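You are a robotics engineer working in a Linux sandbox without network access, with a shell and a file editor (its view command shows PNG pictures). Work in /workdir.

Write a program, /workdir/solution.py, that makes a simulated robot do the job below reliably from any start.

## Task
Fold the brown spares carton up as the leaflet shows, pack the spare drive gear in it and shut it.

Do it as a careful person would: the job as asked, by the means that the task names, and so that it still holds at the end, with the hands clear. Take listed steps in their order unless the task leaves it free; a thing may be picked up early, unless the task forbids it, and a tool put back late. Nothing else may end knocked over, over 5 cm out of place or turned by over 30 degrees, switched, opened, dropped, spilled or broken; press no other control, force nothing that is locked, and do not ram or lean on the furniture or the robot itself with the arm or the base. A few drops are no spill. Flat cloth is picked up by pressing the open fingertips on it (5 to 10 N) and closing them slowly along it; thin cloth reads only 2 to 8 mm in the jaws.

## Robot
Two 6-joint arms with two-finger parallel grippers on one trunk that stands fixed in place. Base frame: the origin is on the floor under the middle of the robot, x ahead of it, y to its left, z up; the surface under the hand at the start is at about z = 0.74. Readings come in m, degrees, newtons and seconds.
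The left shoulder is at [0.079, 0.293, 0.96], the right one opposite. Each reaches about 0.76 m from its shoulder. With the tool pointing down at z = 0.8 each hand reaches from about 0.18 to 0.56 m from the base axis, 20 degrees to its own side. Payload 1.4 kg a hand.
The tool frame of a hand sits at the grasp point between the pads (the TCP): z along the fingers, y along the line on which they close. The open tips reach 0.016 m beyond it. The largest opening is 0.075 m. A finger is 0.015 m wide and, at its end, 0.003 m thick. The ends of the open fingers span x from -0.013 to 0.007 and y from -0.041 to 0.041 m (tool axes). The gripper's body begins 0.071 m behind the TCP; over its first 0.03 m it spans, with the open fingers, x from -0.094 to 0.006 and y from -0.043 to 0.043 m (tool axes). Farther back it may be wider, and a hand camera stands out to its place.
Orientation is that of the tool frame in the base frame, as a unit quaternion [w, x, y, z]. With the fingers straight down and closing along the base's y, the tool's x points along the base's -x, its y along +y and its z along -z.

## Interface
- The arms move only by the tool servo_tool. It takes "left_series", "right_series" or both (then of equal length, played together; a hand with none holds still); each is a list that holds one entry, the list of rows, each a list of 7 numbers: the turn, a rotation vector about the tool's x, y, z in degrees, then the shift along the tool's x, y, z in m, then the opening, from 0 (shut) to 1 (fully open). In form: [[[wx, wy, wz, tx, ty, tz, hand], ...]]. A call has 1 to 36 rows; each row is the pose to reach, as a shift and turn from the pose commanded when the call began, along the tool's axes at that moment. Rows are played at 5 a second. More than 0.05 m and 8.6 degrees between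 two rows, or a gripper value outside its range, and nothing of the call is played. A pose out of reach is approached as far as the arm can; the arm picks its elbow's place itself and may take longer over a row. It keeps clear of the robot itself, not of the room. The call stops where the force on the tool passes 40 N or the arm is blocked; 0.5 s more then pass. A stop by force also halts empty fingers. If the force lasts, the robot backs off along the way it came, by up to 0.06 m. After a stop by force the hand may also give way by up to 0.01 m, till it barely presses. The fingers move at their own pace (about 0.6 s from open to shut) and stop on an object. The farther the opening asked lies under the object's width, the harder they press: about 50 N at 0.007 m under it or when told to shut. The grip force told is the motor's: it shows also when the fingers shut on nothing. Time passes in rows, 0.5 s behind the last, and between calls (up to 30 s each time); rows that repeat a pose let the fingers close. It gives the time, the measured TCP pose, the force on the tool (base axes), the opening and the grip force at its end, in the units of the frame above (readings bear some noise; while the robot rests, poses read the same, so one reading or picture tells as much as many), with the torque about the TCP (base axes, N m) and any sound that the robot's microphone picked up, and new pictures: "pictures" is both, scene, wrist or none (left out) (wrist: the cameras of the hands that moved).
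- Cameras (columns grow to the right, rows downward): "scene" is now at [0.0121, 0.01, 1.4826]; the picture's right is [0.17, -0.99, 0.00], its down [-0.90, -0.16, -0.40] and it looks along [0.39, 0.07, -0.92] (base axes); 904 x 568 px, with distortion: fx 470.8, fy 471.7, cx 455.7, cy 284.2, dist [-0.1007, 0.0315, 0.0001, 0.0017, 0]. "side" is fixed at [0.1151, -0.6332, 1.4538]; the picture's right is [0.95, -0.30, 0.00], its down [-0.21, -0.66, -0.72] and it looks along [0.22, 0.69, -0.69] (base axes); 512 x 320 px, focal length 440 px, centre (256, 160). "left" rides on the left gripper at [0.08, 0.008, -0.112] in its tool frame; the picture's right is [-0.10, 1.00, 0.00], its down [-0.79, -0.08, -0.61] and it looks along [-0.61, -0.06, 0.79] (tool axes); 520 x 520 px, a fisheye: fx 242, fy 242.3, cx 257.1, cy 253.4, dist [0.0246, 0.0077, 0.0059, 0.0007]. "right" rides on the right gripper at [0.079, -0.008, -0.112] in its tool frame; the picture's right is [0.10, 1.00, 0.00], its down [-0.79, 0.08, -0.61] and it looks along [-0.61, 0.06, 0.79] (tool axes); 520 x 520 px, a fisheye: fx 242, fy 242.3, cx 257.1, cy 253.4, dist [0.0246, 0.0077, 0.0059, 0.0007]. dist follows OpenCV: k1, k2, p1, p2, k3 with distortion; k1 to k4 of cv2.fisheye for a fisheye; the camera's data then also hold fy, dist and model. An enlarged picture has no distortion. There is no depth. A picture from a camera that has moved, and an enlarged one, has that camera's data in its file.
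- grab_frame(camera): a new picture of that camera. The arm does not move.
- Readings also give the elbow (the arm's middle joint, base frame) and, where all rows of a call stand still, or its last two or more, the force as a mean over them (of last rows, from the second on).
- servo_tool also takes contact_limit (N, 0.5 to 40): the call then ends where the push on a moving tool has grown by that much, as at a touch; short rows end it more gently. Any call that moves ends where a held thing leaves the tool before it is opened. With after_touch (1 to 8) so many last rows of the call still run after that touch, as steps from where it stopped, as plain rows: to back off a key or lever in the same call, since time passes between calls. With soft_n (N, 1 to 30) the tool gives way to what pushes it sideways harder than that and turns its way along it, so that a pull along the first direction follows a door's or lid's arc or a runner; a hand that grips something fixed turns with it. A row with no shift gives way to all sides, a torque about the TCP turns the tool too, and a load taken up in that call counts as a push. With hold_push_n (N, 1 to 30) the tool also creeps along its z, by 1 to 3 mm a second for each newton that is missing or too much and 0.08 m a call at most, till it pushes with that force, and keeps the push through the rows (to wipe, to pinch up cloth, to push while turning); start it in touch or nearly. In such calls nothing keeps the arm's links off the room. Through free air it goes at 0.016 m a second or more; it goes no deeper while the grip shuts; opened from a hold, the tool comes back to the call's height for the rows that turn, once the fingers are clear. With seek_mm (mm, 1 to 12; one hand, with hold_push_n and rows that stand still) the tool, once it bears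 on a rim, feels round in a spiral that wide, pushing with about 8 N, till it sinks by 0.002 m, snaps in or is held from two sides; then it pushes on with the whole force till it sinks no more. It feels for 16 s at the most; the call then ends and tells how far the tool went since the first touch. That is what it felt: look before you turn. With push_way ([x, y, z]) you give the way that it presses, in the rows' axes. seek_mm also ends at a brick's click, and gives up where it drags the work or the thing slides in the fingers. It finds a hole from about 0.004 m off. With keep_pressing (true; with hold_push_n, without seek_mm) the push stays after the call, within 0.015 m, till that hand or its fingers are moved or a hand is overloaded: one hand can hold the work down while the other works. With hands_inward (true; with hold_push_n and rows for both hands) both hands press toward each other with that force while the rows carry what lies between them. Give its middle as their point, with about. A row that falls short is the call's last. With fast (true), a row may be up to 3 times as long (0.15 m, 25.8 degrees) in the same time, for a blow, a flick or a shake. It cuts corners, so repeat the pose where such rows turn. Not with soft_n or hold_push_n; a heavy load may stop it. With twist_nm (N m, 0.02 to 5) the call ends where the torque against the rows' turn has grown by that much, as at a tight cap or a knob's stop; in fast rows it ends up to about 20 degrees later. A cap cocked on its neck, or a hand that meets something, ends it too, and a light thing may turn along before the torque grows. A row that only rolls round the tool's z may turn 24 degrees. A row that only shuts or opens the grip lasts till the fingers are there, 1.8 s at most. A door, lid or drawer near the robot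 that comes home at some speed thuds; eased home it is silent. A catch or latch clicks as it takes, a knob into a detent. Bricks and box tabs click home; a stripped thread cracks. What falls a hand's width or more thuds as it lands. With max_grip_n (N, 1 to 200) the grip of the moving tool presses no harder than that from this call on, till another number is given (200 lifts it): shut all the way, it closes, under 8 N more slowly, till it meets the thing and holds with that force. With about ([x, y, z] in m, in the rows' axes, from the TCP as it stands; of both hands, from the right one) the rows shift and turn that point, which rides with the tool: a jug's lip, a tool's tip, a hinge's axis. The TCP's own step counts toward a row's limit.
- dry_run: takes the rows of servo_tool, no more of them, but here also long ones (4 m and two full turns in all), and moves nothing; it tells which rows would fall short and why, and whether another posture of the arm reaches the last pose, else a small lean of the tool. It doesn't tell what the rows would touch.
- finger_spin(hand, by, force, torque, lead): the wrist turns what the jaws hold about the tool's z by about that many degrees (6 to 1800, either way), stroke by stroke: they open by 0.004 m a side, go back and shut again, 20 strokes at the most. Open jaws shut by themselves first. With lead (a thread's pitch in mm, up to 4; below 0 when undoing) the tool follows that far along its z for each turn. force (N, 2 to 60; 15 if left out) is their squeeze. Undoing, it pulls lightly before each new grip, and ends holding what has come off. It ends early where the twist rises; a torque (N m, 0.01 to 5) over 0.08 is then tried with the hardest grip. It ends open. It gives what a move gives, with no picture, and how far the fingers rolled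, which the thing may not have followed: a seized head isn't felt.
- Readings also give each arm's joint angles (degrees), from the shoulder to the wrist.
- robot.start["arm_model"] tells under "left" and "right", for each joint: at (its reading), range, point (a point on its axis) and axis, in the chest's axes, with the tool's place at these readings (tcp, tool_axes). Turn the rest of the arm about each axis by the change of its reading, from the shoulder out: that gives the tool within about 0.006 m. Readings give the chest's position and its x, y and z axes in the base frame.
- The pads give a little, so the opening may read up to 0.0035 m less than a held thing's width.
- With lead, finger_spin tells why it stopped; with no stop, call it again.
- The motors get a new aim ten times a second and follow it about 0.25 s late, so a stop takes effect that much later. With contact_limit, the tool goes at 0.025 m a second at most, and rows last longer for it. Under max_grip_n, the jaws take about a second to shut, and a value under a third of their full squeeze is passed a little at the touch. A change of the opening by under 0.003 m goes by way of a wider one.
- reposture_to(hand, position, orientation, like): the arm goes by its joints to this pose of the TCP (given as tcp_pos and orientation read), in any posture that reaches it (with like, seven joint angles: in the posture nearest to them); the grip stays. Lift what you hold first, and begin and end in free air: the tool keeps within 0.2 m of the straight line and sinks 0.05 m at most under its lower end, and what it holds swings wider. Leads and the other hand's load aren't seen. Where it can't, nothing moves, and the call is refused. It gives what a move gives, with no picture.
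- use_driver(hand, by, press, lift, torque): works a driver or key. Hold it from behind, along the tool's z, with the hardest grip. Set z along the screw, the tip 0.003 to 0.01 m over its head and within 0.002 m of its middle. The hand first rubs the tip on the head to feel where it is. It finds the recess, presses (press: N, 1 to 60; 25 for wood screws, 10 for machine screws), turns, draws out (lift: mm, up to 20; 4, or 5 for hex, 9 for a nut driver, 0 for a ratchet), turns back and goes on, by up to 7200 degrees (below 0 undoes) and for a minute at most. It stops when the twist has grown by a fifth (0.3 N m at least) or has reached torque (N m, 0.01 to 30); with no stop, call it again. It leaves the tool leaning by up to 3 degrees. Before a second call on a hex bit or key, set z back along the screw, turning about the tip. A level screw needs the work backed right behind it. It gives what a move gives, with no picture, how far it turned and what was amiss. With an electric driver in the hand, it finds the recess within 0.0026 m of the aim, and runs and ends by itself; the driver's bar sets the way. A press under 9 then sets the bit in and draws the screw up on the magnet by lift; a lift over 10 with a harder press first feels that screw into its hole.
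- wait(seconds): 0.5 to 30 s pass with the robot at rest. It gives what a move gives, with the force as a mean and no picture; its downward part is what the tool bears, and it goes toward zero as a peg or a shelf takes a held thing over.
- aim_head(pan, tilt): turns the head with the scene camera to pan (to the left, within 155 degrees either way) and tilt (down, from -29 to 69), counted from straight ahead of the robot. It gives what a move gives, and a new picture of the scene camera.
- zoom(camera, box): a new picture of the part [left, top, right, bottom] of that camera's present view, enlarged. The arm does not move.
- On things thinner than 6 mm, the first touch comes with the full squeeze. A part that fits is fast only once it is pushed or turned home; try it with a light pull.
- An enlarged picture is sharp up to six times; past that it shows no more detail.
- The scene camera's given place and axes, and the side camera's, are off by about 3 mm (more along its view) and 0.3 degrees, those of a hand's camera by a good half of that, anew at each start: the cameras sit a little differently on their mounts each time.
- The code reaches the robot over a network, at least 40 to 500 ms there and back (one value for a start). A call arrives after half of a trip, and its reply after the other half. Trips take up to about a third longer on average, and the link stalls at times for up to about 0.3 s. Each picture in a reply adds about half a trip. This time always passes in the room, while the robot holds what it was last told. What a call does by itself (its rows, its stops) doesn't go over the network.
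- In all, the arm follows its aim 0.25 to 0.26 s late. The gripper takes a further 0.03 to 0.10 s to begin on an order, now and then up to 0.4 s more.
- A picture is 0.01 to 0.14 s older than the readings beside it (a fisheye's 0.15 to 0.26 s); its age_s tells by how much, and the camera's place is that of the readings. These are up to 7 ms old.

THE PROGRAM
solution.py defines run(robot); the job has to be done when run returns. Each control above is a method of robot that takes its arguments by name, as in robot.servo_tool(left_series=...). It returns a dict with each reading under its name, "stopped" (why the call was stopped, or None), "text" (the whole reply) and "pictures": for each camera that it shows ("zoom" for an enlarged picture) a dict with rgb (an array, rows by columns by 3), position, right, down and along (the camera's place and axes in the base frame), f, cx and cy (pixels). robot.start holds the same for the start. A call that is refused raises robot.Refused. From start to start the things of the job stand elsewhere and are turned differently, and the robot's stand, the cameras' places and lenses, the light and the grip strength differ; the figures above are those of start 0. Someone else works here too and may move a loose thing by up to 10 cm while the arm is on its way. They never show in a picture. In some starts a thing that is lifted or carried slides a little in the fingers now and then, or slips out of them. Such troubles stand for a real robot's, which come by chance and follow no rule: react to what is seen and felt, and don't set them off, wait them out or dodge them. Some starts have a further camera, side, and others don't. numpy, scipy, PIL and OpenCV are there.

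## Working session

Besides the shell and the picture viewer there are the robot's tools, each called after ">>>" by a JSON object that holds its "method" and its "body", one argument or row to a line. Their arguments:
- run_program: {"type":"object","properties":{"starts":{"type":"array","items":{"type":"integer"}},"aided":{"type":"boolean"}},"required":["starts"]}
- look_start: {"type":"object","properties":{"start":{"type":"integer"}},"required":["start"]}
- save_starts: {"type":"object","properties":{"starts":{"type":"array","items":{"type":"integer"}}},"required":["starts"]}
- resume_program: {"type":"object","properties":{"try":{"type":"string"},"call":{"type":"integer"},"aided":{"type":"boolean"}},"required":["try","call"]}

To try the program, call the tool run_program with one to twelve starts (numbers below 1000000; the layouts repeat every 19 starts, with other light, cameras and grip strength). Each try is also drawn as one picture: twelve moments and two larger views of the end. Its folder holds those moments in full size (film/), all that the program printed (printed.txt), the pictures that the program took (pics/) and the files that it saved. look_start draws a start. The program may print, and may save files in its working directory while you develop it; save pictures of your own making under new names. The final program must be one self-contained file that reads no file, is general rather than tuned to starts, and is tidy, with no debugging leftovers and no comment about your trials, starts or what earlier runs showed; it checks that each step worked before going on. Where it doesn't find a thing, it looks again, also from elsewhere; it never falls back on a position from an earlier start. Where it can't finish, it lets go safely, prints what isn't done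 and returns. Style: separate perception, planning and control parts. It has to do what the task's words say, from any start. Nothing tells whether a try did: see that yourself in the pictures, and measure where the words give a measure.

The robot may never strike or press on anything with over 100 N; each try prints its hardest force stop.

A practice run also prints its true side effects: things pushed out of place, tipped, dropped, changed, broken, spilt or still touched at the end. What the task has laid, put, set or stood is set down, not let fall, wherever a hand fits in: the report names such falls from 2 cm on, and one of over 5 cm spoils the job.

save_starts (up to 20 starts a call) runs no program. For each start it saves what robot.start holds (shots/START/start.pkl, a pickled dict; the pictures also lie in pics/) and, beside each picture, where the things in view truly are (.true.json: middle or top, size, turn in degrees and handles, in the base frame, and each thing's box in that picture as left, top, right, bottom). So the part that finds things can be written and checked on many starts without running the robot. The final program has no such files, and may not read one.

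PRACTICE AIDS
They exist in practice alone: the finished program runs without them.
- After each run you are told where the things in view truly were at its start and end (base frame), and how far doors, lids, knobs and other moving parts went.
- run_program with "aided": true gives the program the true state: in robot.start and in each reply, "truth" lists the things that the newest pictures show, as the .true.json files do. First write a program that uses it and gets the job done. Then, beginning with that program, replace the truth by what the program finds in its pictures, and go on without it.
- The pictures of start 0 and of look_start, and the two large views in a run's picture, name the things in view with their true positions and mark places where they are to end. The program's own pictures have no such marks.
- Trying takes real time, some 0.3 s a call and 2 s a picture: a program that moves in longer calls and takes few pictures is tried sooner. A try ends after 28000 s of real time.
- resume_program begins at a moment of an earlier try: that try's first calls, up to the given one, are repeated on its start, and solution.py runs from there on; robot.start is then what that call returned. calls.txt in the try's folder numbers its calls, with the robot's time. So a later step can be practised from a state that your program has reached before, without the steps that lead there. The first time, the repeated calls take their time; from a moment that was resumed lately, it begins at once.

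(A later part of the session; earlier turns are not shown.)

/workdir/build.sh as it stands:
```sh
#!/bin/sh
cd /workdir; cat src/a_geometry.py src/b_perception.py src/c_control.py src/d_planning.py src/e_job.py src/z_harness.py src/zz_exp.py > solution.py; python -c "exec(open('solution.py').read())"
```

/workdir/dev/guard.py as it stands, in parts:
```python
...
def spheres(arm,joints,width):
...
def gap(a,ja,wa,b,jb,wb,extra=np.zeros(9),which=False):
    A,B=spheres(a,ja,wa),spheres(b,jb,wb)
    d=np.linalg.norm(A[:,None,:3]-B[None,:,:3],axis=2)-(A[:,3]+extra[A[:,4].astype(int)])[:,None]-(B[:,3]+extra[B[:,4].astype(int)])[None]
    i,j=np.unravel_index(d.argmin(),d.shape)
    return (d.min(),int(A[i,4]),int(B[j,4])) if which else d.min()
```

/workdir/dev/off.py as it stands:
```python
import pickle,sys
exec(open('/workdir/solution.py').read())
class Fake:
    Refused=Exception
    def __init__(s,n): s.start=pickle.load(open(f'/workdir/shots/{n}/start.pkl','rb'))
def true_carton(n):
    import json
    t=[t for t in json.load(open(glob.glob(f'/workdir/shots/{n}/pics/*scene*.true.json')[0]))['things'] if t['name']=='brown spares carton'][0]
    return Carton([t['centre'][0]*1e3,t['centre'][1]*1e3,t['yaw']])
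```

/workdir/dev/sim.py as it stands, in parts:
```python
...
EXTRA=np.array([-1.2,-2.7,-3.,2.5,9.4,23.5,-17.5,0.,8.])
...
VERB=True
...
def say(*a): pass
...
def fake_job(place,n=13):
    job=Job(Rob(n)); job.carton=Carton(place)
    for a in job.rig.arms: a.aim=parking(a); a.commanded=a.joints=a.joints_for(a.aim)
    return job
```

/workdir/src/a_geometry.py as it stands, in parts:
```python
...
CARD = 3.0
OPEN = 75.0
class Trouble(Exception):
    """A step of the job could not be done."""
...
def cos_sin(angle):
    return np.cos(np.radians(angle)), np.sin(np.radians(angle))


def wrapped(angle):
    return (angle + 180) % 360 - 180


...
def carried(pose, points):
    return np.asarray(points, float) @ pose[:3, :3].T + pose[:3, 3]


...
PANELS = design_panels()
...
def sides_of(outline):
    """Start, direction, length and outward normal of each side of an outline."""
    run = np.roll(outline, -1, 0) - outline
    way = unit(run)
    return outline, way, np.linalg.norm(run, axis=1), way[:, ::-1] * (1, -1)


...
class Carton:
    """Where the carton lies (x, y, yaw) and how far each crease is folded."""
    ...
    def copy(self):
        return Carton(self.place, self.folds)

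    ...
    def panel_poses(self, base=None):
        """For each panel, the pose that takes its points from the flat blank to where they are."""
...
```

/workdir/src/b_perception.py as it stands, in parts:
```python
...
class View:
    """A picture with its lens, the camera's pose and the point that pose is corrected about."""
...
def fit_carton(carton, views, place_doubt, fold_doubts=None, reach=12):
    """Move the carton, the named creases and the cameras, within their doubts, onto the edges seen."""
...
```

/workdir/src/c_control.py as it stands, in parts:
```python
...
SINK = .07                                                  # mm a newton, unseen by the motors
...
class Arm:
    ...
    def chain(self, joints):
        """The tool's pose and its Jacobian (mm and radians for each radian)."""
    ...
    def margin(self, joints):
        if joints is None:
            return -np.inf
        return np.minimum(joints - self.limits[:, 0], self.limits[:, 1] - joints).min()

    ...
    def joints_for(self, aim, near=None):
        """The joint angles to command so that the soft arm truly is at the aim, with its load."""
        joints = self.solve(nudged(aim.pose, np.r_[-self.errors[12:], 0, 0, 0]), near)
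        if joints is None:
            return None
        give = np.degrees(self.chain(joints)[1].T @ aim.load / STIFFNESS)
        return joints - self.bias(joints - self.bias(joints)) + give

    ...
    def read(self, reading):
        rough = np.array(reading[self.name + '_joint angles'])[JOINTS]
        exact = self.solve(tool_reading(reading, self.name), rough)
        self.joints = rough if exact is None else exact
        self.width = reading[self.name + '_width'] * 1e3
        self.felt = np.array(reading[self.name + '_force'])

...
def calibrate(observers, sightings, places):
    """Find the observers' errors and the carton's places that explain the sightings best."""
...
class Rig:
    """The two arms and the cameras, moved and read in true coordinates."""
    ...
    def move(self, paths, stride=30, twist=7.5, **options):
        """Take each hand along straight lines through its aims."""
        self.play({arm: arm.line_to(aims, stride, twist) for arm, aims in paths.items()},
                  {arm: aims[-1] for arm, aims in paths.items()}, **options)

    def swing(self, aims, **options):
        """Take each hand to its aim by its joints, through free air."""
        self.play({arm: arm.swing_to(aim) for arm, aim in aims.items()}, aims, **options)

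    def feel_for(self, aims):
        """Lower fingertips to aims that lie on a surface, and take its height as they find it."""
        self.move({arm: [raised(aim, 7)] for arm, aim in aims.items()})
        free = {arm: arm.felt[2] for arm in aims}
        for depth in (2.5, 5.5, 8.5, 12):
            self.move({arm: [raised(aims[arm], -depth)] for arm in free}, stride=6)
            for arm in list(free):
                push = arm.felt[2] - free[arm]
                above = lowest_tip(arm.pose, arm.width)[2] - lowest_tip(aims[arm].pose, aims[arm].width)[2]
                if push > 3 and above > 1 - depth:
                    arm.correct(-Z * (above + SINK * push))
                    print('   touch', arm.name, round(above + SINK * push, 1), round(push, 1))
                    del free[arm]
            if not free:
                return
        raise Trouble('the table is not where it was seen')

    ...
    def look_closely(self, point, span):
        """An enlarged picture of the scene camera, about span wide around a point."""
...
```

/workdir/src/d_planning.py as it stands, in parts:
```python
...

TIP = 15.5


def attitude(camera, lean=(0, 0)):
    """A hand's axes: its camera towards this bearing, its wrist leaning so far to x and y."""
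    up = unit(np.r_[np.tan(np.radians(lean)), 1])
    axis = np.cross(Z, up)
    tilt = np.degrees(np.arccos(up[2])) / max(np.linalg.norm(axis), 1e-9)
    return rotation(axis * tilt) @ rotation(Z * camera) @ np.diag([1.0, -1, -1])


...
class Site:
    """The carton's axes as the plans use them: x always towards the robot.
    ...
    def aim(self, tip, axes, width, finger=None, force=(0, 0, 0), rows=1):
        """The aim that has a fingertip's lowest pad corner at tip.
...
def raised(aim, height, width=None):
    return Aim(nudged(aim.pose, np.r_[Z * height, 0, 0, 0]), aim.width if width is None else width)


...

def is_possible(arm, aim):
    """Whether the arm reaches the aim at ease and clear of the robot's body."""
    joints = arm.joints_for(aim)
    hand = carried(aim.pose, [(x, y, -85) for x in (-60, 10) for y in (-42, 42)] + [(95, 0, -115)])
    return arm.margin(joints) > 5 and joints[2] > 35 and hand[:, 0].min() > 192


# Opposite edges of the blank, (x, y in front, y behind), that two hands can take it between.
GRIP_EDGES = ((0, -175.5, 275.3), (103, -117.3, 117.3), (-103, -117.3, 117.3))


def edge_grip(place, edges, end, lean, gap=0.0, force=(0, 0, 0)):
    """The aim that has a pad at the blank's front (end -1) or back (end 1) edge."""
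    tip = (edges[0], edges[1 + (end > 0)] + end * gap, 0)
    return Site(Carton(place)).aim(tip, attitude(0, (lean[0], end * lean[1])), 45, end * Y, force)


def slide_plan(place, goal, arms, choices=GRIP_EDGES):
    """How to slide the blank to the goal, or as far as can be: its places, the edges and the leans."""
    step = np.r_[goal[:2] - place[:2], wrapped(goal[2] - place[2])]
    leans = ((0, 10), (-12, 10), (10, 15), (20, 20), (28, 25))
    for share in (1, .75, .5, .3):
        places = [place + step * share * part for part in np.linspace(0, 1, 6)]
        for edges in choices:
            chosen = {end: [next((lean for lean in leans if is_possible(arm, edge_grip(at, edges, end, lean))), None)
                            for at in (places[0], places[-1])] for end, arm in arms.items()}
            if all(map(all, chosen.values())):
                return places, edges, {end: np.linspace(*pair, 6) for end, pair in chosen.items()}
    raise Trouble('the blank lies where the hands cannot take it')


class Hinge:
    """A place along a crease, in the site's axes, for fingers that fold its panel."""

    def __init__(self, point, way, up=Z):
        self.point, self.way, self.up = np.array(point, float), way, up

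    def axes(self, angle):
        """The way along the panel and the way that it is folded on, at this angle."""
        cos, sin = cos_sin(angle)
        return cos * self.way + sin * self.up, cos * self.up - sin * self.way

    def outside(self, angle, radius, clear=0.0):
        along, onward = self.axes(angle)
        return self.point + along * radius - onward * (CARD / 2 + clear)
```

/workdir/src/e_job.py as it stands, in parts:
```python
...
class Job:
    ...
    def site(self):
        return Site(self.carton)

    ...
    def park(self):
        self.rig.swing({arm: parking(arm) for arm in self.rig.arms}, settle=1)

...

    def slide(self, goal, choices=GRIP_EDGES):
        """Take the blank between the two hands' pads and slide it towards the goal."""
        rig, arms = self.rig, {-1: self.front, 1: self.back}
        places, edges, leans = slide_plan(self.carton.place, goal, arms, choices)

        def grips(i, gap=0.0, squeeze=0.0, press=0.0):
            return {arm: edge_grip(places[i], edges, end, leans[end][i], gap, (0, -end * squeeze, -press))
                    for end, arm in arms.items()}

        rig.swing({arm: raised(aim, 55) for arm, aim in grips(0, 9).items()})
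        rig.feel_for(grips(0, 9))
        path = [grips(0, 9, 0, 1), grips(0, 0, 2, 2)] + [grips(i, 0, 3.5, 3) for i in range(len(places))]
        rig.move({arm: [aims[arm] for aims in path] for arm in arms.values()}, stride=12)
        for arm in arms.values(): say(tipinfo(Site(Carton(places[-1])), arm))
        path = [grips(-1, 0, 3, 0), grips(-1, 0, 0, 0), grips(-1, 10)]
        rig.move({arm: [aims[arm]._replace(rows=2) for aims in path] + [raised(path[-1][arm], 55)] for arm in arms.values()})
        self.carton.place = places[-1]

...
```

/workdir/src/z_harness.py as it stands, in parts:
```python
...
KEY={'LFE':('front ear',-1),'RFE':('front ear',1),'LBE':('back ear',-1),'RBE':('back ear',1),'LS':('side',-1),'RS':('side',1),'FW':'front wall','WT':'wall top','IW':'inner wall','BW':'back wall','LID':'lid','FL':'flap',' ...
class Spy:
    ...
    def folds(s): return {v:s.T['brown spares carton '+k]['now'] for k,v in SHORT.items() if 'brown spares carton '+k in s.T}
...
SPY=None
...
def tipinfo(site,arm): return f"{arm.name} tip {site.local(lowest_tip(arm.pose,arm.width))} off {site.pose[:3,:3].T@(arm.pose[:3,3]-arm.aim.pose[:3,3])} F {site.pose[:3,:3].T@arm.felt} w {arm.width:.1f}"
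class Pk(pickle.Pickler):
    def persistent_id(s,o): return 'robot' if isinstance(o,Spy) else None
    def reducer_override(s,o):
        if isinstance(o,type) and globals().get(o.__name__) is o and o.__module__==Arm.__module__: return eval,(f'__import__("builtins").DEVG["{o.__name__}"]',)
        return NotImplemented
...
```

```bash
cd /workdir && cat >> dev/sim.py <<'E'
def hand_points(width,skip=0,fingers=(1,-1)):
    P=[]
    for h in np.arange(skip,87,3.):
        x0=-5.5-.93*min(h,80); th=np.interp(h,(0,27,73,87),(3,8,26,26))
        xs=np.linspace(x0,6.5,int((6.5-x0)/4)+2); ts=np.linspace(0,th,int(th/4)+2)
        for s in fingers:
            P+=[(x,s*(width/2+t),TIP-h) for x in xs for t in (0,th)]+[(x,s*(width/2+t),TIP-h) for x in (x0,6.5) for t in ts]
    P+=[(x,y,z) for x in np.arange(-94,7,5) for y in np.arange(-43,44,4.3) for z in (-71,)]+[(x,y,z) for x in (-94,6) for y in np.arange(-43,44,4.3) for z in (-80,-90,-101)]
    P+=[(x,y,z) for x in np.arange(-94,7,5) for y in (-43,43) for z in (-80,-90,-101)]+[(x,y,z) for x in (20,35,50,65,80,95) for y in (-20,0,20) for z in (-98,-130) if x>60 or y==0]
    return np.array(P)
def card_gap(carton,aim,skip=10,names=None,fingers=(1,-1)):
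    P=carried(aim.pose,hand_points(aim.width,skip,fingers)); out={}
    for name,pose in carton.panel_poses().items():
        if names and name not in names: continue
        q=carried(np.linalg.inv(pose),P); st,_,_,n=sides_of(PANELS[name].outline)
        a=(q[:,:2]@n.T-(st*n).sum(1)).max(1); b=np.abs(q[:,2]-1.5)-1.5
        out[name]=np.where((a>0)&(b>0),np.hypot(a,b),np.maximum(a,b)).min()
    return out
def worst(d): k=min(d,key=d.get); return round(d[k],1),k
def folded(place,**k):
    c=Carton(place)
    for n,v in k.items(): c.folds[KEY[n]]=v
    return c
def arms_gap(job,wa,W,ha,Hd):
    jw,jh=W.joints_for(wa),Hd.joints_for(ha)
    if W.margin(jw)<0 or Hd.margin(jh)<0: return -99
    return gap(W,jw,wa.width,Hd,jh,ha.width,EXTRA)
E
cat > dev/t8.py <<'E'
exec(open('/workdir/dev/sim.py').read())
import itertools
for s,Xc in ((-1,300),(1,348)):
    job=fake_job([Xc,0,180]); site=job.site; W,Hd=job.front,job.back
    h=Hinge((s*76.5,-35,1.5),s*X); axes=attitude(-90,(s*(7 if s<0 else 3),-15))
    was=[site.aim(h.outside(t,37),axes,40,s*X,h.axes(t)[1]*4.5) for t in (90,140)]+[site.aim((s*131.5,-35,0),axes,40,s*X,(-s*12,0,0))]
    res=[]
    for x,y,cam,lx,ly in itertools.product((-30,-15,0,15,35),(48,),(-60,-40,0,60,100,140),(-12,0,12),(15,25)):
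        ha=site.aim((x,y,3),attitude(cam,(lx,ly)),0); hl=site.aim((x,y,1),attitude(cam,(lx,ly)),0,force=(s*5,0,-25))
        if Hd.margin(Hd.joints_for(hl))<12: continue
        g=min(arms_gap(job,wa,W,hl,Hd) for wa in was)
        if g<15: continue
        S=spheres(Hd,Hd.joints_for(hl),0); S=S[S[:,4]<5]; body=(S[:,0]-S[:,3]).min()
        cg=min(worst(card_gap(folded([Xc,0,180],**({'LS':t} if s<0 else {'LS':72,'RS':t})),ha,names=[k for k in PANELS if isinstance(k,tuple) and k[0]!='wing'])) for t in (100,115,130,145))
        res.append((min(g-20,cg[0],body-165),(x,y,cam,lx,ly),round(g),cg,round(body)))
    res.sort(key=lambda r:-r[0]); print(s); [print(r) for r in res[:6]]
E
python dev/t8.py
```

```text
-1
(np.float64(25.2), (35, 48, -60, 0, 25), 58, (np.float64(25.2), ('back ear', -1)), 199)
(np.float64(19.8), (15, 48, -60, 12, 25), 61, (np.float64(19.8), ('back ear', -1)), 187)
(np.float64(12.89935460930144), (35, 48, -40, 0, 25), 50, (np.float64(17.5), ('back ear', -1)), 178)
(np.float64(8.8), (15, 48, -60, 0, 25), 50, (np.float64(8.8), ('back ear', -1)), 219)
(np.float64(8.0), (35, 48, -60, -12, 25), 39, (np.float64(8.0), ('back ear', -1)), 229)
(np.float64(7.9), (0, 48, -60, 12, 25), 61, (np.float64(7.9), ('back ear', -1)), 202)
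1
(np.float64(21.6), (-15, 48, 0, 12, 25), 44, (np.float64(21.6), ('back ear', -1)), 224)
(np.float64(18.192517893857143), (0, 48, 0, 12, 25), 38, (np.float64(22.4), ('side', 1)), 209)
(np.float64(17.5), (0, 48, 0, 0, 25), 39, (np.float64(17.5), ('back ear', -1)), 235)
(np.float64(9.8), (-30, 48, 0, 12, 25), 44, (np.float64(9.8), ('back ear', -1)), 239)
(np.float64(9.6), (15, 48, 0, 0, 25), 37, (np.float64(9.6), ('side', 1)), 221)
(np.float64(8.3), (15, 48, 0, 12, 25), 33, (np.float64(8.3), ('side', 1)), 194)
```

```bash
cd /workdir && python - <<'E'
s=open('src/d_planning.py').read()
a=s.index("def is_possible"); 
s=s[:a]+'''def is_possible(arm, aim):
    """Whether the arm reaches the aim at ease and clear of the robot's body."""
    joints = arm.joints_for(aim)
    if arm.margin(joints) < 5 or joints[2] < 30:
        return False
    hand = [(x, y * (aim.width / 2 + 26), -57) for x in (-70, 6) for y in (1, -1)]
    hand += [(x, y, -85) for x in (-94, 6) for y in (-43, 43)] + [(95, 0, -115)]
    return carried(arm.chain(joints)[0], hand)[:, 0].min() > BODY


# Places on the blank's front and back edges that two hands can take it between.
GRIP_EDGES = [((0, -175.5), (0, 275.3))] + [
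    pair for s in (1, -1) for pair in (((s * 103, -117.3), (s * 103, 117.3)),
                                       ((s * 50, -178.3), (s * -45, 275.3)))]


def edge_grip(place, edges, end, stance, gap=0.0, force=(0, 0, 0)):
    """The aim that has a pad at the blank's front (end -1) or back (end 1) edge."""
    x, y = edges[end > 0]
    camera, lean_x, lean_y = stance
    return Site(Carton(place)).aim((x, y + end * gap, 0), attitude(camera, (lean_x, end * lean_y)),
                                   45, end * Y, force)


def slide_plan(place, goal, arms, choices):
    """How to slide the blank to the goal, or as far as can be: its places, the edges, the stances."""
    step = np.r_[goal[:2] - place[:2], wrapped(goal[2] - place[2])]
    leans = ((0, 10), (-12, 10), (-22, 10), (10, 15), (20, 20), (32, 25))

    def stances(places, edges, end):
        for camera in (0, 180):
            ends = [next(((camera, *lean) for lean in leans
                          if is_possible(arms[end], edge_grip(at, edges, end, (camera, *lean)))), None)
                    for at in (places[0], places[-1])]
            if all(ends):
                return np.linspace(*ends, len(places))
        return None

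    for share in (1, .6, .3):
        count = 2 + int(share * (np.linalg.norm(step[:2]) + 4 * abs(step[2])) / 45)
        places = np.linspace(place, place + step * share, count)
        for edges in choices:
            chosen = {end: stances(places, edges, end) for end in arms}
            if all(stance is not None for stance in chosen.values()):
                return places, edges, chosen
    raise Trouble('the blank lies where the hands cannot take it')


class Hinge:
    """A place along a crease, in the site's axes, for fingers that fold its panel."""

    def __init__(self, point, way, up=Z):
        self.point, self.way, self.up = np.array(point, float), way, up

    def axes(self, angle):
        """The way along the panel and the way that it is folded on, at this angle."""
        cos, sin = cos_sin(angle)
        return cos * self.way + sin * self.up, cos * self.up - sin * self.way

    def outside(self, angle, radius, clear=0.0):
        along, onward = self.axes(angle)
        return self.point + along * radius - onward * (CARD / 2 + clear)


class Scoop:
    """The strokes with which one finger's pad raises a panel that lies on the table.

    Pushed hard along the panel, its edge sticks to the pad and comes up with it. That
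    leaves the crease a little bent, so that the second stroke takes it from lower down.
    """

    def __init__(self, site, hinge, length, moment, axes, width=40):
        self.site, self.hinge, self.length, self.moment = site, hinge, length, moment
        self.axes, self.width = axes, width

    def at(self, tip, force=(0, 0, 0), rows=1):
        return self.site.aim(tip, self.axes, self.width, self.hinge.way, force, rows)

    def beside(self, gap, height=0.0, push=0.0, press=0.0, rows=1):
        tip = self.hinge.outside(0, self.length + gap) + Z * height
        return self.at(tip, -push * self.hinge.way - press * Z, rows)

    def arc(self, angle, radius, push=0.0, lower=0.0, share=1.0):
        along, onward = self.hinge.axes(angle)
        force = share * self.moment / radius * onward - push * along
        return self.at(self.hinge.outside(angle, radius) - Z * lower, force)

    def lift(self, push, angles):
        return ([self.beside(8, press=2), self.beside(0, 0, 2, 2, rows=2), self.beside(0, 0, push, 2, rows=3)]
                + [self.arc(angle, self.length, push) for angle in angles])

    def let_down(self, angle):
        return [self.arc(angle, self.length, share=0)._replace(rows=2), self.beside(11, 25), self.beside(10)]

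    def bend(self, top, radius):
        upright = [self.arc(38, self.length, 4, 4), self.arc(48, self.length, 2, 9),
                   self.arc(60, (self.length + radius) / 2, 1)]
        return upright + [self.arc(angle, radius) for angle in np.linspace(75, top, 6)]

    def release(self, top, radius):
        return ([self.arc(angle, radius, share=0) for angle in np.linspace(top - 10, 45, 6)]
                + [self.beside(-8, 30), self.beside(-8, 100)])


def ear_sweep(site, s, end, top=1.0):
    """The way of an inner finger that folds an ear round and pinches it against its side."""
    hinge = Hinge((s * 76.5, end * 58.2, 0), end * Y, -s * X)
    axes = attitude(end * 90, (0, end * 22))
    depth = Z * 36

    def at(tip, width, force=(0, 0, 0), rows=1):
        return site.aim(tip, axes, width, -s * X, force, rows)

    start = np.array([s * 108, end * 88, 36])
    path = [at(start + Z * 60, 0), at(start, 0)]
    for angle, clear in ((0, 3), (20, 5), (40, 8), (60, 12), (80, 13), (100, 13), (120, 11), (140, 6), (155, 2)):
        tip = hinge.outside(angle, 28, clear) + depth
        path.append(at(tip, max(0, 88 - s * tip[0]), hinge.axes(angle)[1] * 2.2))
    return path


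def ear_pinch(site, s, end, width, height=36):
    return site.aim((s * 77.5, end * 30, height), attitude(end * 90, (0, end * 22)), width)


'''
s=s.replace("TIP = 15.5\n","TIP = 15.5\nBODY = 172          # a hand has to stay this far ahead of the robot's axis\n")
open('src/d_planning.py','w').write(s)

s=open('src/e_job.py').read()
a=s.index("    def slide(")
s=s[:a]+'''    def slide(self, goal, choices):
        """Take the blank between the two hands' pads and slide it towards the goal."""
        rig, arms = self.rig, {-1: self.front, 1: self.back}
        places, edges, stances = slide_plan(self.carton.place, goal, arms, choices)
        pull = {end: np.array([0, 0, -1.0]) for end in arms}

        def grips(i, gap=0.0, squeeze=0.0, share=0.0):
            return {arm: edge_grip(places[i], edges, end, stances[end][i], gap, share * pull[end] - end * squeeze * Y)
                    for end, arm in arms.items()}

        def follow(*steps):
            rig.move({arm: [aims[arm] for aims in steps] for arm in arms.values()}, stride=15)

        rig.swing({arm: raised(aim, 70) for arm, aim in grips(0, 9).items()})
        free = rig.feel_for(grips(0, 9))
        follow(grips(0, 9, 0, 1), grips(0, 0, 2, 1), grips(0, 0, 4, 1))
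        for i in [*range(1, len(places)), -1, -1]:
            follow(grips(i, 0, 4, 1))
            axes = Site(Carton(places[i])).pose[:3, :3]
            lag = {end: (arm.aim.pose - arm.pose)[:3, 3] @ axes for end, arm in arms.items()}
            common = (lag[1][1] + lag[-1][1]) / 2
            for end, arm in arms.items():
                pull[end] += np.clip((.2 * lag[end][0], .2 * common, .5 * (arm.felt[2] - free[arm] - 4)), -3, 3)
            say('slide', lag, pull)
        for end in arms:
            pull[end][:2] = 0
        follow(grips(-1, 0, 3, 1), grips(-1, 0, 0, 1), grips(-1, 12, 0, 1),
               {arm: raised(aim, 70) for arm, aim in grips(-1, 12).items()})
        self.carton.place = places[-1]

    def bring_to(self, ahead, choices, find):
        """Slide the carton until it lies squarely in front of the robot, so far ahead."""
        goal = np.array([ahead, 0, 90 + 90 * self.site.near])
        for _ in range(6):
            miss = self.carton.place - goal
            if abs(miss[0]) < 7 and abs(miss[1]) < 20 and abs(wrapped(miss[2])) < 4:
                return
            self.slide(goal, choices)
            self.park()
            find()
            say('slid', self.carton.place)
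        raise Trouble('the carton does not slide to where it can be folded')

    def arrange(self):
        self.bring_to(300, GRIP_EDGES, self.find_blank)
        site = self.site
        postures = []
        for x, y, camera, lean in ((-30, 120, 145, (-10, 10)), (0, 130, 90, (0, 0)), (30, 110, 0, (5, 20)), (-60, 100, 90, (-12, 25)), (20, 120, -40, (-15, 15))):
            postures.append({self.back: site.aim((x, y + 30, 90), attitude(camera - 15, lean), OPEN),
                             self.front: site.aim((x, -y, 90), attitude(15 - camera, np.multiply(lean, (1, -1))), OPEN)})
        self.calibrate(postures)

    def observe(self, loose=()):
        """Look at the carton with the hands out of the way; the loose creases may have turned."""
        self.park()
        view = self.rig.look_closely(carried(self.carton.pose, Y * 40), 560)
        dump(self, view)
        fit = fit_carton(self.carton, [view], (8, 8, 3), dict.fromkeys(loose, 10), reach=20)
        say('seen', self.carton.place, {k: round(self.carton.folds[k]) for k in loose})

    def hold(self, arm, spot, axes, force):
        """Pin the carton to the table with the shut fingers."""
        def pressing(share):
            return self.site.aim((*spot, CARD + SINK * share * force[2]), axes, 0, None,
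                                 np.multiply(force, (share > .9, share > .9, share)), 2 if share else 1)

        self.rig.swing({arm: raised(pressing(0), 85)})
        self.rig.move({arm: [raised(pressing(0), 6), pressing(0), pressing(.6), pressing(1)]}, settle=1)

    def withdraw(self, arm, height=85):
        rest = raised(arm.aim, 2)._replace(rows=2)
        self.rig.move({arm: [rest, raised(rest, height)]})

    def scoop(self, arm, scoop, push, first):
        """Get the pad well under the edge of a panel that lies on the table."""
        rig = self.rig
        rig.feel_for({arm: scoop.beside(8)})
        for _ in range(3):
            rig.move({arm: scoop.lift(push, np.linspace(0, first, 5)[1:])})
            say('first', tipinfo(self.site, arm))
            rig.move({arm: scoop.let_down(first) + scoop.lift(8, (9, 19, 30))})
            say('second', tipinfo(self.site, arm))
            if np.linalg.norm((arm.pose - arm.aim.pose)[:3, 3]) < 16:
                return
            rig.move({arm: scoop.let_down(30)})
        raise Trouble('a panel does not come up from the table')

    def raise_side(self, s):
        rig, worker, holder = self.rig, self.front, self.back
        scoop = Scoop(self.site, Hinge((s * 76.5, -35, CARD / 2), s * X), 55, 175,
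                      attitude(-90, (3 * s, -12)))
        rig.swing({worker: scoop.beside(8, 85)})
        if s < 0:
            self.hold(holder, (30, 48), attitude(-60, (5, 25)), (-6, 0, -25))
        else:
            self.hold(holder, (-10, 48), attitude(0, (10, 25)), (6, 0, -25))
        self.scoop(worker, scoop, 14, 30)
        rig.move({worker: scoop.bend(145, 37)}, settle=3)
        say('bent', tipinfo(self.site, worker))
        rig.move({worker: scoop.release(145, 37)})
        self.withdraw(holder)
        side = 'side', s * self.site.near
        self.carton.folds[side] = 70
        self.observe([side])

    def far_side(self):
        self.raise_side(-1)

    def near_side(self):
        self.bring_to(348, GRIP_EDGES[:1], self.observe)
        self.raise_side(1)

    def fold_ear(self, s, end):
        rig, site = self.rig, self.site
        worker, holder = (self.front, self.back) if end < 0 else (self.back, self.front)
        path = ear_sweep(site, s, end)
        rig.swing({worker: path[0]})
        self.hold(holder, (15, -end * 88), attitude(end * 60, (0, -end * 22)), (0, 0, -14))
        for part in (path[1:4], path[4:6], path[6:8], path[8:]):
            rig.move({worker: part}, stride=12)
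            say('sweep', tipinfo(site, worker))
        rig.move({worker: [ear_pinch(site, s, end, 12), ear_pinch(site, s, end, 0)]}, settle=5, max_grip_n=20)
        say('pinch', tipinfo(site, worker))
        rig.move({worker: [ear_pinch(site, s, end, 30)._replace(rows=2), ear_pinch(site, s, end, 30, 110)]})
        say('off')
        self.withdraw(holder)

    def front_ears(self):
        for s in (-1, 1):
            self.fold_ear(s, -1)

    def back_ears(self):
        for s in (-1, 1):
            self.fold_ear(s, 1)


'''
open('src/e_job.py','w').write(s)
s=open('src/c_control.py').read()
s=s.replace('''        free = {arm: arm.felt[2] for arm in aims}
        for depth''','''        free = {arm: arm.felt[2] for arm in aims}
        seeking = list(aims)
        for depth''').replace("-depth)] for arm in free}","-depth)] for arm in seeking}").replace("for arm in list(free):","for arm in list(seeking):").replace("del free[arm]","seeking.remove(arm)").replace("            if not free:\n                return\n","            if not seeking:\n                return free\n")
open('src/c_control.py','w').write(s)
s=open('src/z_harness.py').read()
s=s.replace("class Pk(","""def dump(job,view):
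    with open(f'view{SPY.calls:03d}.pkl','wb') as f: pickle.dump((view.picture,view.pose,view.pivot,job.carton.place,job.carton.folds,SPY.folds(),SPY.T),f)
_vinit=View.__init__
def vinit(s,picture,*a,**k): _vinit(s,picture,*a,**k); s.picture=picture
View.__init__=vinit
class Pk(""")
open('src/z_harness.py','w').write(s)
E
echo "STAGES=['survey','arrange','far_side','near_side','front_ears','back_ears']" > src/zz_exp.py; ./build.sh
cat >> dev/sim.py <<'E'
Job.observe=lambda self,*a,**k:self.park()
def _ff(self,aims): self.move({a:[m] for a,m in aims.items()}); return {a:a.felt[2]-4 for a in aims}
Rig.feel_for=_ff
_sc=Job.scoop
def _scoop(self,arm,scoop,push,first):
    self.rig.move({arm:scoop.lift(push,np.linspace(0,first,5)[1:])+scoop.let_down(first)+scoop.lift(8,(9,19,30))})
Job.scoop=_scoop
E
cat > dev/t2.py <<'E'
exec(open('/workdir/dev/off.py').read())
rng=np.random.default_rng(0); job=Job(Fake(0))
for n in range(60):
    job.carton=C=true_carton(n) if n<19 else Carton([rng.uniform(250,430),rng.uniform(-250,0),rng.uniform(-40,40)+180*rng.integers(2)]); t=time.time(); p0=C.place.copy(); log=[]
    try:
        for k in range(4):
            goal=np.array([300,0,90+90*job.site.near]); places,edges,st=slide_plan(C.place,goal,{-1:job.front,1:job.back},GRIP_EDGES); C.place=places[-1]
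            log.append((edges[0],st[-1][0].tolist(),st[1][0].tolist()))
            if np.abs(places[-1][:2]-goal[:2]).max()<1: break
        if n<19 or len(log)>1: print(n,p0,log,round(time.time()-t,1))
    except Trouble as e: print(n,p0,log,e)
E
python dev/t2.py; python -c "
exec(open('dev/sim.py').read()); VERB=False; j=fake_job([300,0,180]); j.far_side(); j.carton.place[0]=348; j.near_side(); j.front_ears(); j.back_ears()"
```

```text
0 [ 260.   -2. -152.] [((-103, -117.3), [0.0, 0.0, 10.0], [0.0, 0.0, 10.0])] 0.2
1 [ 362. -127.  160.] [((0, -175.5), [0.0, 0.0, 10.0], [0.0, 0.0, 10.0])] 0.0
2 [ 419. -180.  171.] [((0, -175.5), [0.0, 0.0, 10.0], [0.0, 0.0, 10.0])] 0.0
3 [ 375. -249.  142.] [((50, -178.3), [0.0, 20.0, 20.0], [0.0, -12.0, 10.0])] 0.2
4 [289. -92. 165.] [((0, -175.5), [0.0, 0.0, 10.0], [0.0, -22.0, 10.0])] 0.0
5 [ 300. -204. -176.] [((0, -175.5), [0.0, 0.0, 10.0], [0.0, 0.0, 10.0])] 0.0
6 [ 318. -170. -164.] [((0, -175.5), [0.0, 0.0, 10.0], [0.0, 0.0, 10.0])] 0.0
7 [ 403. -136. -160.] [((0, -175.5), [0.0, 0.0, 10.0], [0.0, 0.0, 10.0])] 0.0
8 [ 360.   -5. -156.] [((0, -175.5), [0.0, 0.0, 10.0], [0.0, 0.0, 10.0])] 0.0
9 [ 338.  -97. -171.] [((0, -175.5), [0.0, 0.0, 10.0], [0.0, 0.0, 10.0])] 0.0
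10 [ 405. -114. -167.] [((0, -175.5), [0.0, 0.0, 10.0], [0.0, 0.0, 10.0])] 0.0
11 [ 333. -169. -174.] [((0, -175.5), [0.0, 0.0, 10.0], [0.0, 0.0, 10.0])] 0.0
12 [431. -55. 166.] [((0, -175.5), [0.0, 0.0, 10.0], [0.0, 0.0, 10.0])] 0.0
13 [ 319.  -48. -177.] [((0, -175.5), [0.0, 0.0, 10.0], [0.0, 0.0, 10.0])] 0.0
14 [ 383.  -90. -141.] [((0, -175.5), [0.0, 0.0, 10.0], [0.0, 10.0, 15.0])] 0.0
15 [251. -80. 161.] [((-103, -117.3), [0.0, 0.0, 10.0], [0.0, 0.0, 10.0])] 0.2
16 [ 395. -248.   28.] [((0, -175.5), [0.0, 0.0, 10.0], [0.0, 0.0, 10.0])] 0.0
17 [ 334. -105. -175.] [((0, -175.5), [0.0, 0.0, 10.0], [0.0, 0.0, 10.0])] 0.0
18 [304. -43. 147.] [((-103, -117.3), [0.0, 10.0, 15.0], [0.0, 0.0, 10.0])] 0.2
```

```bash
cd /workdir && ls && wc -l src/*.py && cat src/a_geometry.py
```

```text
build.sh
dev
geo.py
mont.py
ov.py
pics
prof.py
runs
shots
solution.py
src
start0
state
top.py
  172 src/a_geometry.py
  226 src/b_perception.py
  304 src/c_control.py
  202 src/d_planning.py
  214 src/e_job.py
   64 src/z_harness.py
    1 src/zz_exp.py
 1183 total
"""Fold a mailer carton up from its flat blank, pack a gear in it and shut it.

Lengths are in mm, angles in degrees, forces in N; poses are 4 x 4 matrices.
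The carton's own axes: origin under the middle of its floor, y towards the lid,
x across, z up.  The parts: geometry, perception, control, planning, the job.
"""
from collections import namedtuple

import cv2
import numpy as np
from scipy.optimize import least_squares
from scipy.spatial.transform import Rotation

# ================================================================== geometry

X, Y, Z = np.eye(3)
TABLE = 740.0
CARD = 3.0
OPEN = 75.0


class Trouble(Exception):
    """A step of the job could not be done."""


def unit(vector):
    return vector / np.linalg.norm(vector, axis=-1, keepdims=True)


def cos_sin(angle):
    return np.cos(np.radians(angle)), np.sin(np.radians(angle))


def wrapped(angle):
    return (angle + 180) % 360 - 180


def rotation(vector):
    return cv2.Rodrigues(np.radians(np.asarray(vector, float)))[0]


def rotation_vector(matrix):
    return Rotation.from_matrix(matrix).as_rotvec(degrees=True)


def pose_of(axes=np.eye(3), place=(0, 0, 0)):
    pose = np.eye(4)
    pose[:3, :3], pose[:3, 3] = axes, place
    return pose


def turn_about(point, vector, shift=0.0):
    axes = rotation(vector)
    return pose_of(axes, point - axes @ point + shift)


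def carried(pose, points):
    return np.asarray(points, float) @ pose[:3, :3].T + pose[:3, 3]


def difference(pose, base):
    """The shift and turn, in base axes, that lead from base to pose."""
    return np.r_[pose[:3, 3] - base[:3, 3], rotation_vector(pose[:3, :3] @ base[:3, :3].T)]


def nudged(pose, step):
    return pose_of(rotation(step[3:]) @ pose[:3, :3], pose[:3, 3] + step[:3])


Panel = namedtuple('Panel', 'parent way crease outline')


def design_panels():
    """The blank: each panel's parent, the way it extends from it, its crease and outline."""
    def both_halves(half):
        return half + [(-x, y) for x, y in reversed(half)]

    panels = {
        'floor': (None, Y, 0, both_halves([(76.5, -61.5), (76.5, 61.5)])),
        'front wall': ('floor', -Y, 61.5, both_halves([(77.5, -116.6), (77.5, -61.5)])),
        'wall top': ('front wall', -Y, 116.6, both_halves([(73.5, -123.4), (73.5, -116.6)])),
        'inner wall': ('wall top', -Y, 123.4, both_halves([(70.5, -175.5), (73.5, -123.4)])),
        'back wall': ('floor', Y, 61.5, both_halves([(76.5, 61.5), (76.5, 116.6)])),
        'lid': ('back wall', Y, 116.6, both_halves([(72.3, 116.6), (72.3, 229.6)])),
        'flap': ('lid', Y, 229.6, both_halves([(67.5, 229.6), (56.5, 275.3)])),
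    }
    side = [(76.5, -58.2), (131.5, -58.2), (131.5, 58.2), (76.5, 58.2)]
    ear = [(79, 58.2), (130, 58.2), (130, 97.5), (120, 117.3), (79, 117.3)]
    wing = [(72, 122.5), (81, 124), (91, 130), (100, 140.5), (109, 154.5), (119, 173),
            (119, 203.5), (72, 222)]
    for s in (1, -1):
        panels['side', s] = ('floor', s * X, 76.5, np.multiply(side, (s, 1)))
        panels['front ear', s] = (('side', s), -Y, 58.2, np.multiply(ear, (s, -1)))
        panels['back ear', s] = (('side', s), Y, 58.2, np.multiply(ear, (s, 1)))
        panels['wing', s] = ('lid', s * X, 72.0, np.multiply(wing, (s, 1)))
    for name, (parent, way, crease, outline) in panels.items():
        outline = np.array(outline, float)
        if cv2.contourArea(outline.astype('f'), oriented=True) < 0:
            outline = outline[::-1]
        panels[name] = Panel(parent, way, crease, outline)
    return panels


PANELS = design_panels()


def lineage(name):
    return [] if name == 'floor' else lineage(PANELS[name].parent) + [name]


def sides_of(outline):
    """Start, direction, length and outward normal of each side of an outline."""
    run = np.roll(outline, -1, 0) - outline
    way = unit(run)
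    return outline, way, np.linalg.norm(run, axis=1), way[:, ::-1] * (1, -1)


def within(outline, points, margin=0.0):
    start, _, _, normal = sides_of(outline)
    return (points[..., :2] @ normal.T - (start * normal).sum(1)).max(-1) < margin


def cut_edge(name, spacing=4.0):
    """Points along the cut edges of a panel, with their outward normals."""
    points, normals = [], []
    for start, way, length, normal in zip(*sides_of(PANELS[name].outline)):
        count = max(1, round((length - 2) / spacing))
        points += [start + way * (1 + (length - 2) * (i + .5) / count) for i in range(count)]
        normals += [normal] * count
    points, normals = np.array(points), np.array(normals)
    keep = np.ones(len(points), bool)
    for other, panel in PANELS.items():
        if panel.parent == name or other == PANELS[name].parent:
            keep &= ~within(panel.outline, points, 1.5)
    if name == 'inner wall':
        tab = (normals[:, 1] < -.9) & (np.abs(np.abs(points[:, 0]) - 41.5) < 16.5)
        points[tab, 1] -= 2.8
    return np.c_[points, 0 * keep][keep], np.c_[normals, 0 * keep][keep]


CUT_EDGES = {name: cut_edge(name) for name in PANELS}


class Carton:
    """Where the carton lies (x, y, yaw) and how far each crease is folded."""

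    def __init__(self, place, folds=None):
        self.place = np.array(place, float)
        self.folds = dict(folds or dict.fromkeys(PANELS, 0.0))

    def copy(self):
        return Carton(self.place, self.folds)

    @property
    def pose(self):
        return pose_of(rotation(Z * self.place[2]), (*self.place[:2], TABLE))

    def panel_poses(self, base=None):
        """For each panel, the pose that takes its points from the flat blank to where they are."""
        poses = {None: self.pose if base is None else base}
        for name, panel in PANELS.items():
            point, axis = self.crease(name)
            poses[name] = poses[panel.parent] @ turn_about(point, axis * self.folds[name])
        del poses[None]
        return poses

    @staticmethod
    def crease(name):
        panel = PANELS[name]
        return panel.way * panel.crease + Z * CARD / 2, np.cross(panel.way, Z)
```

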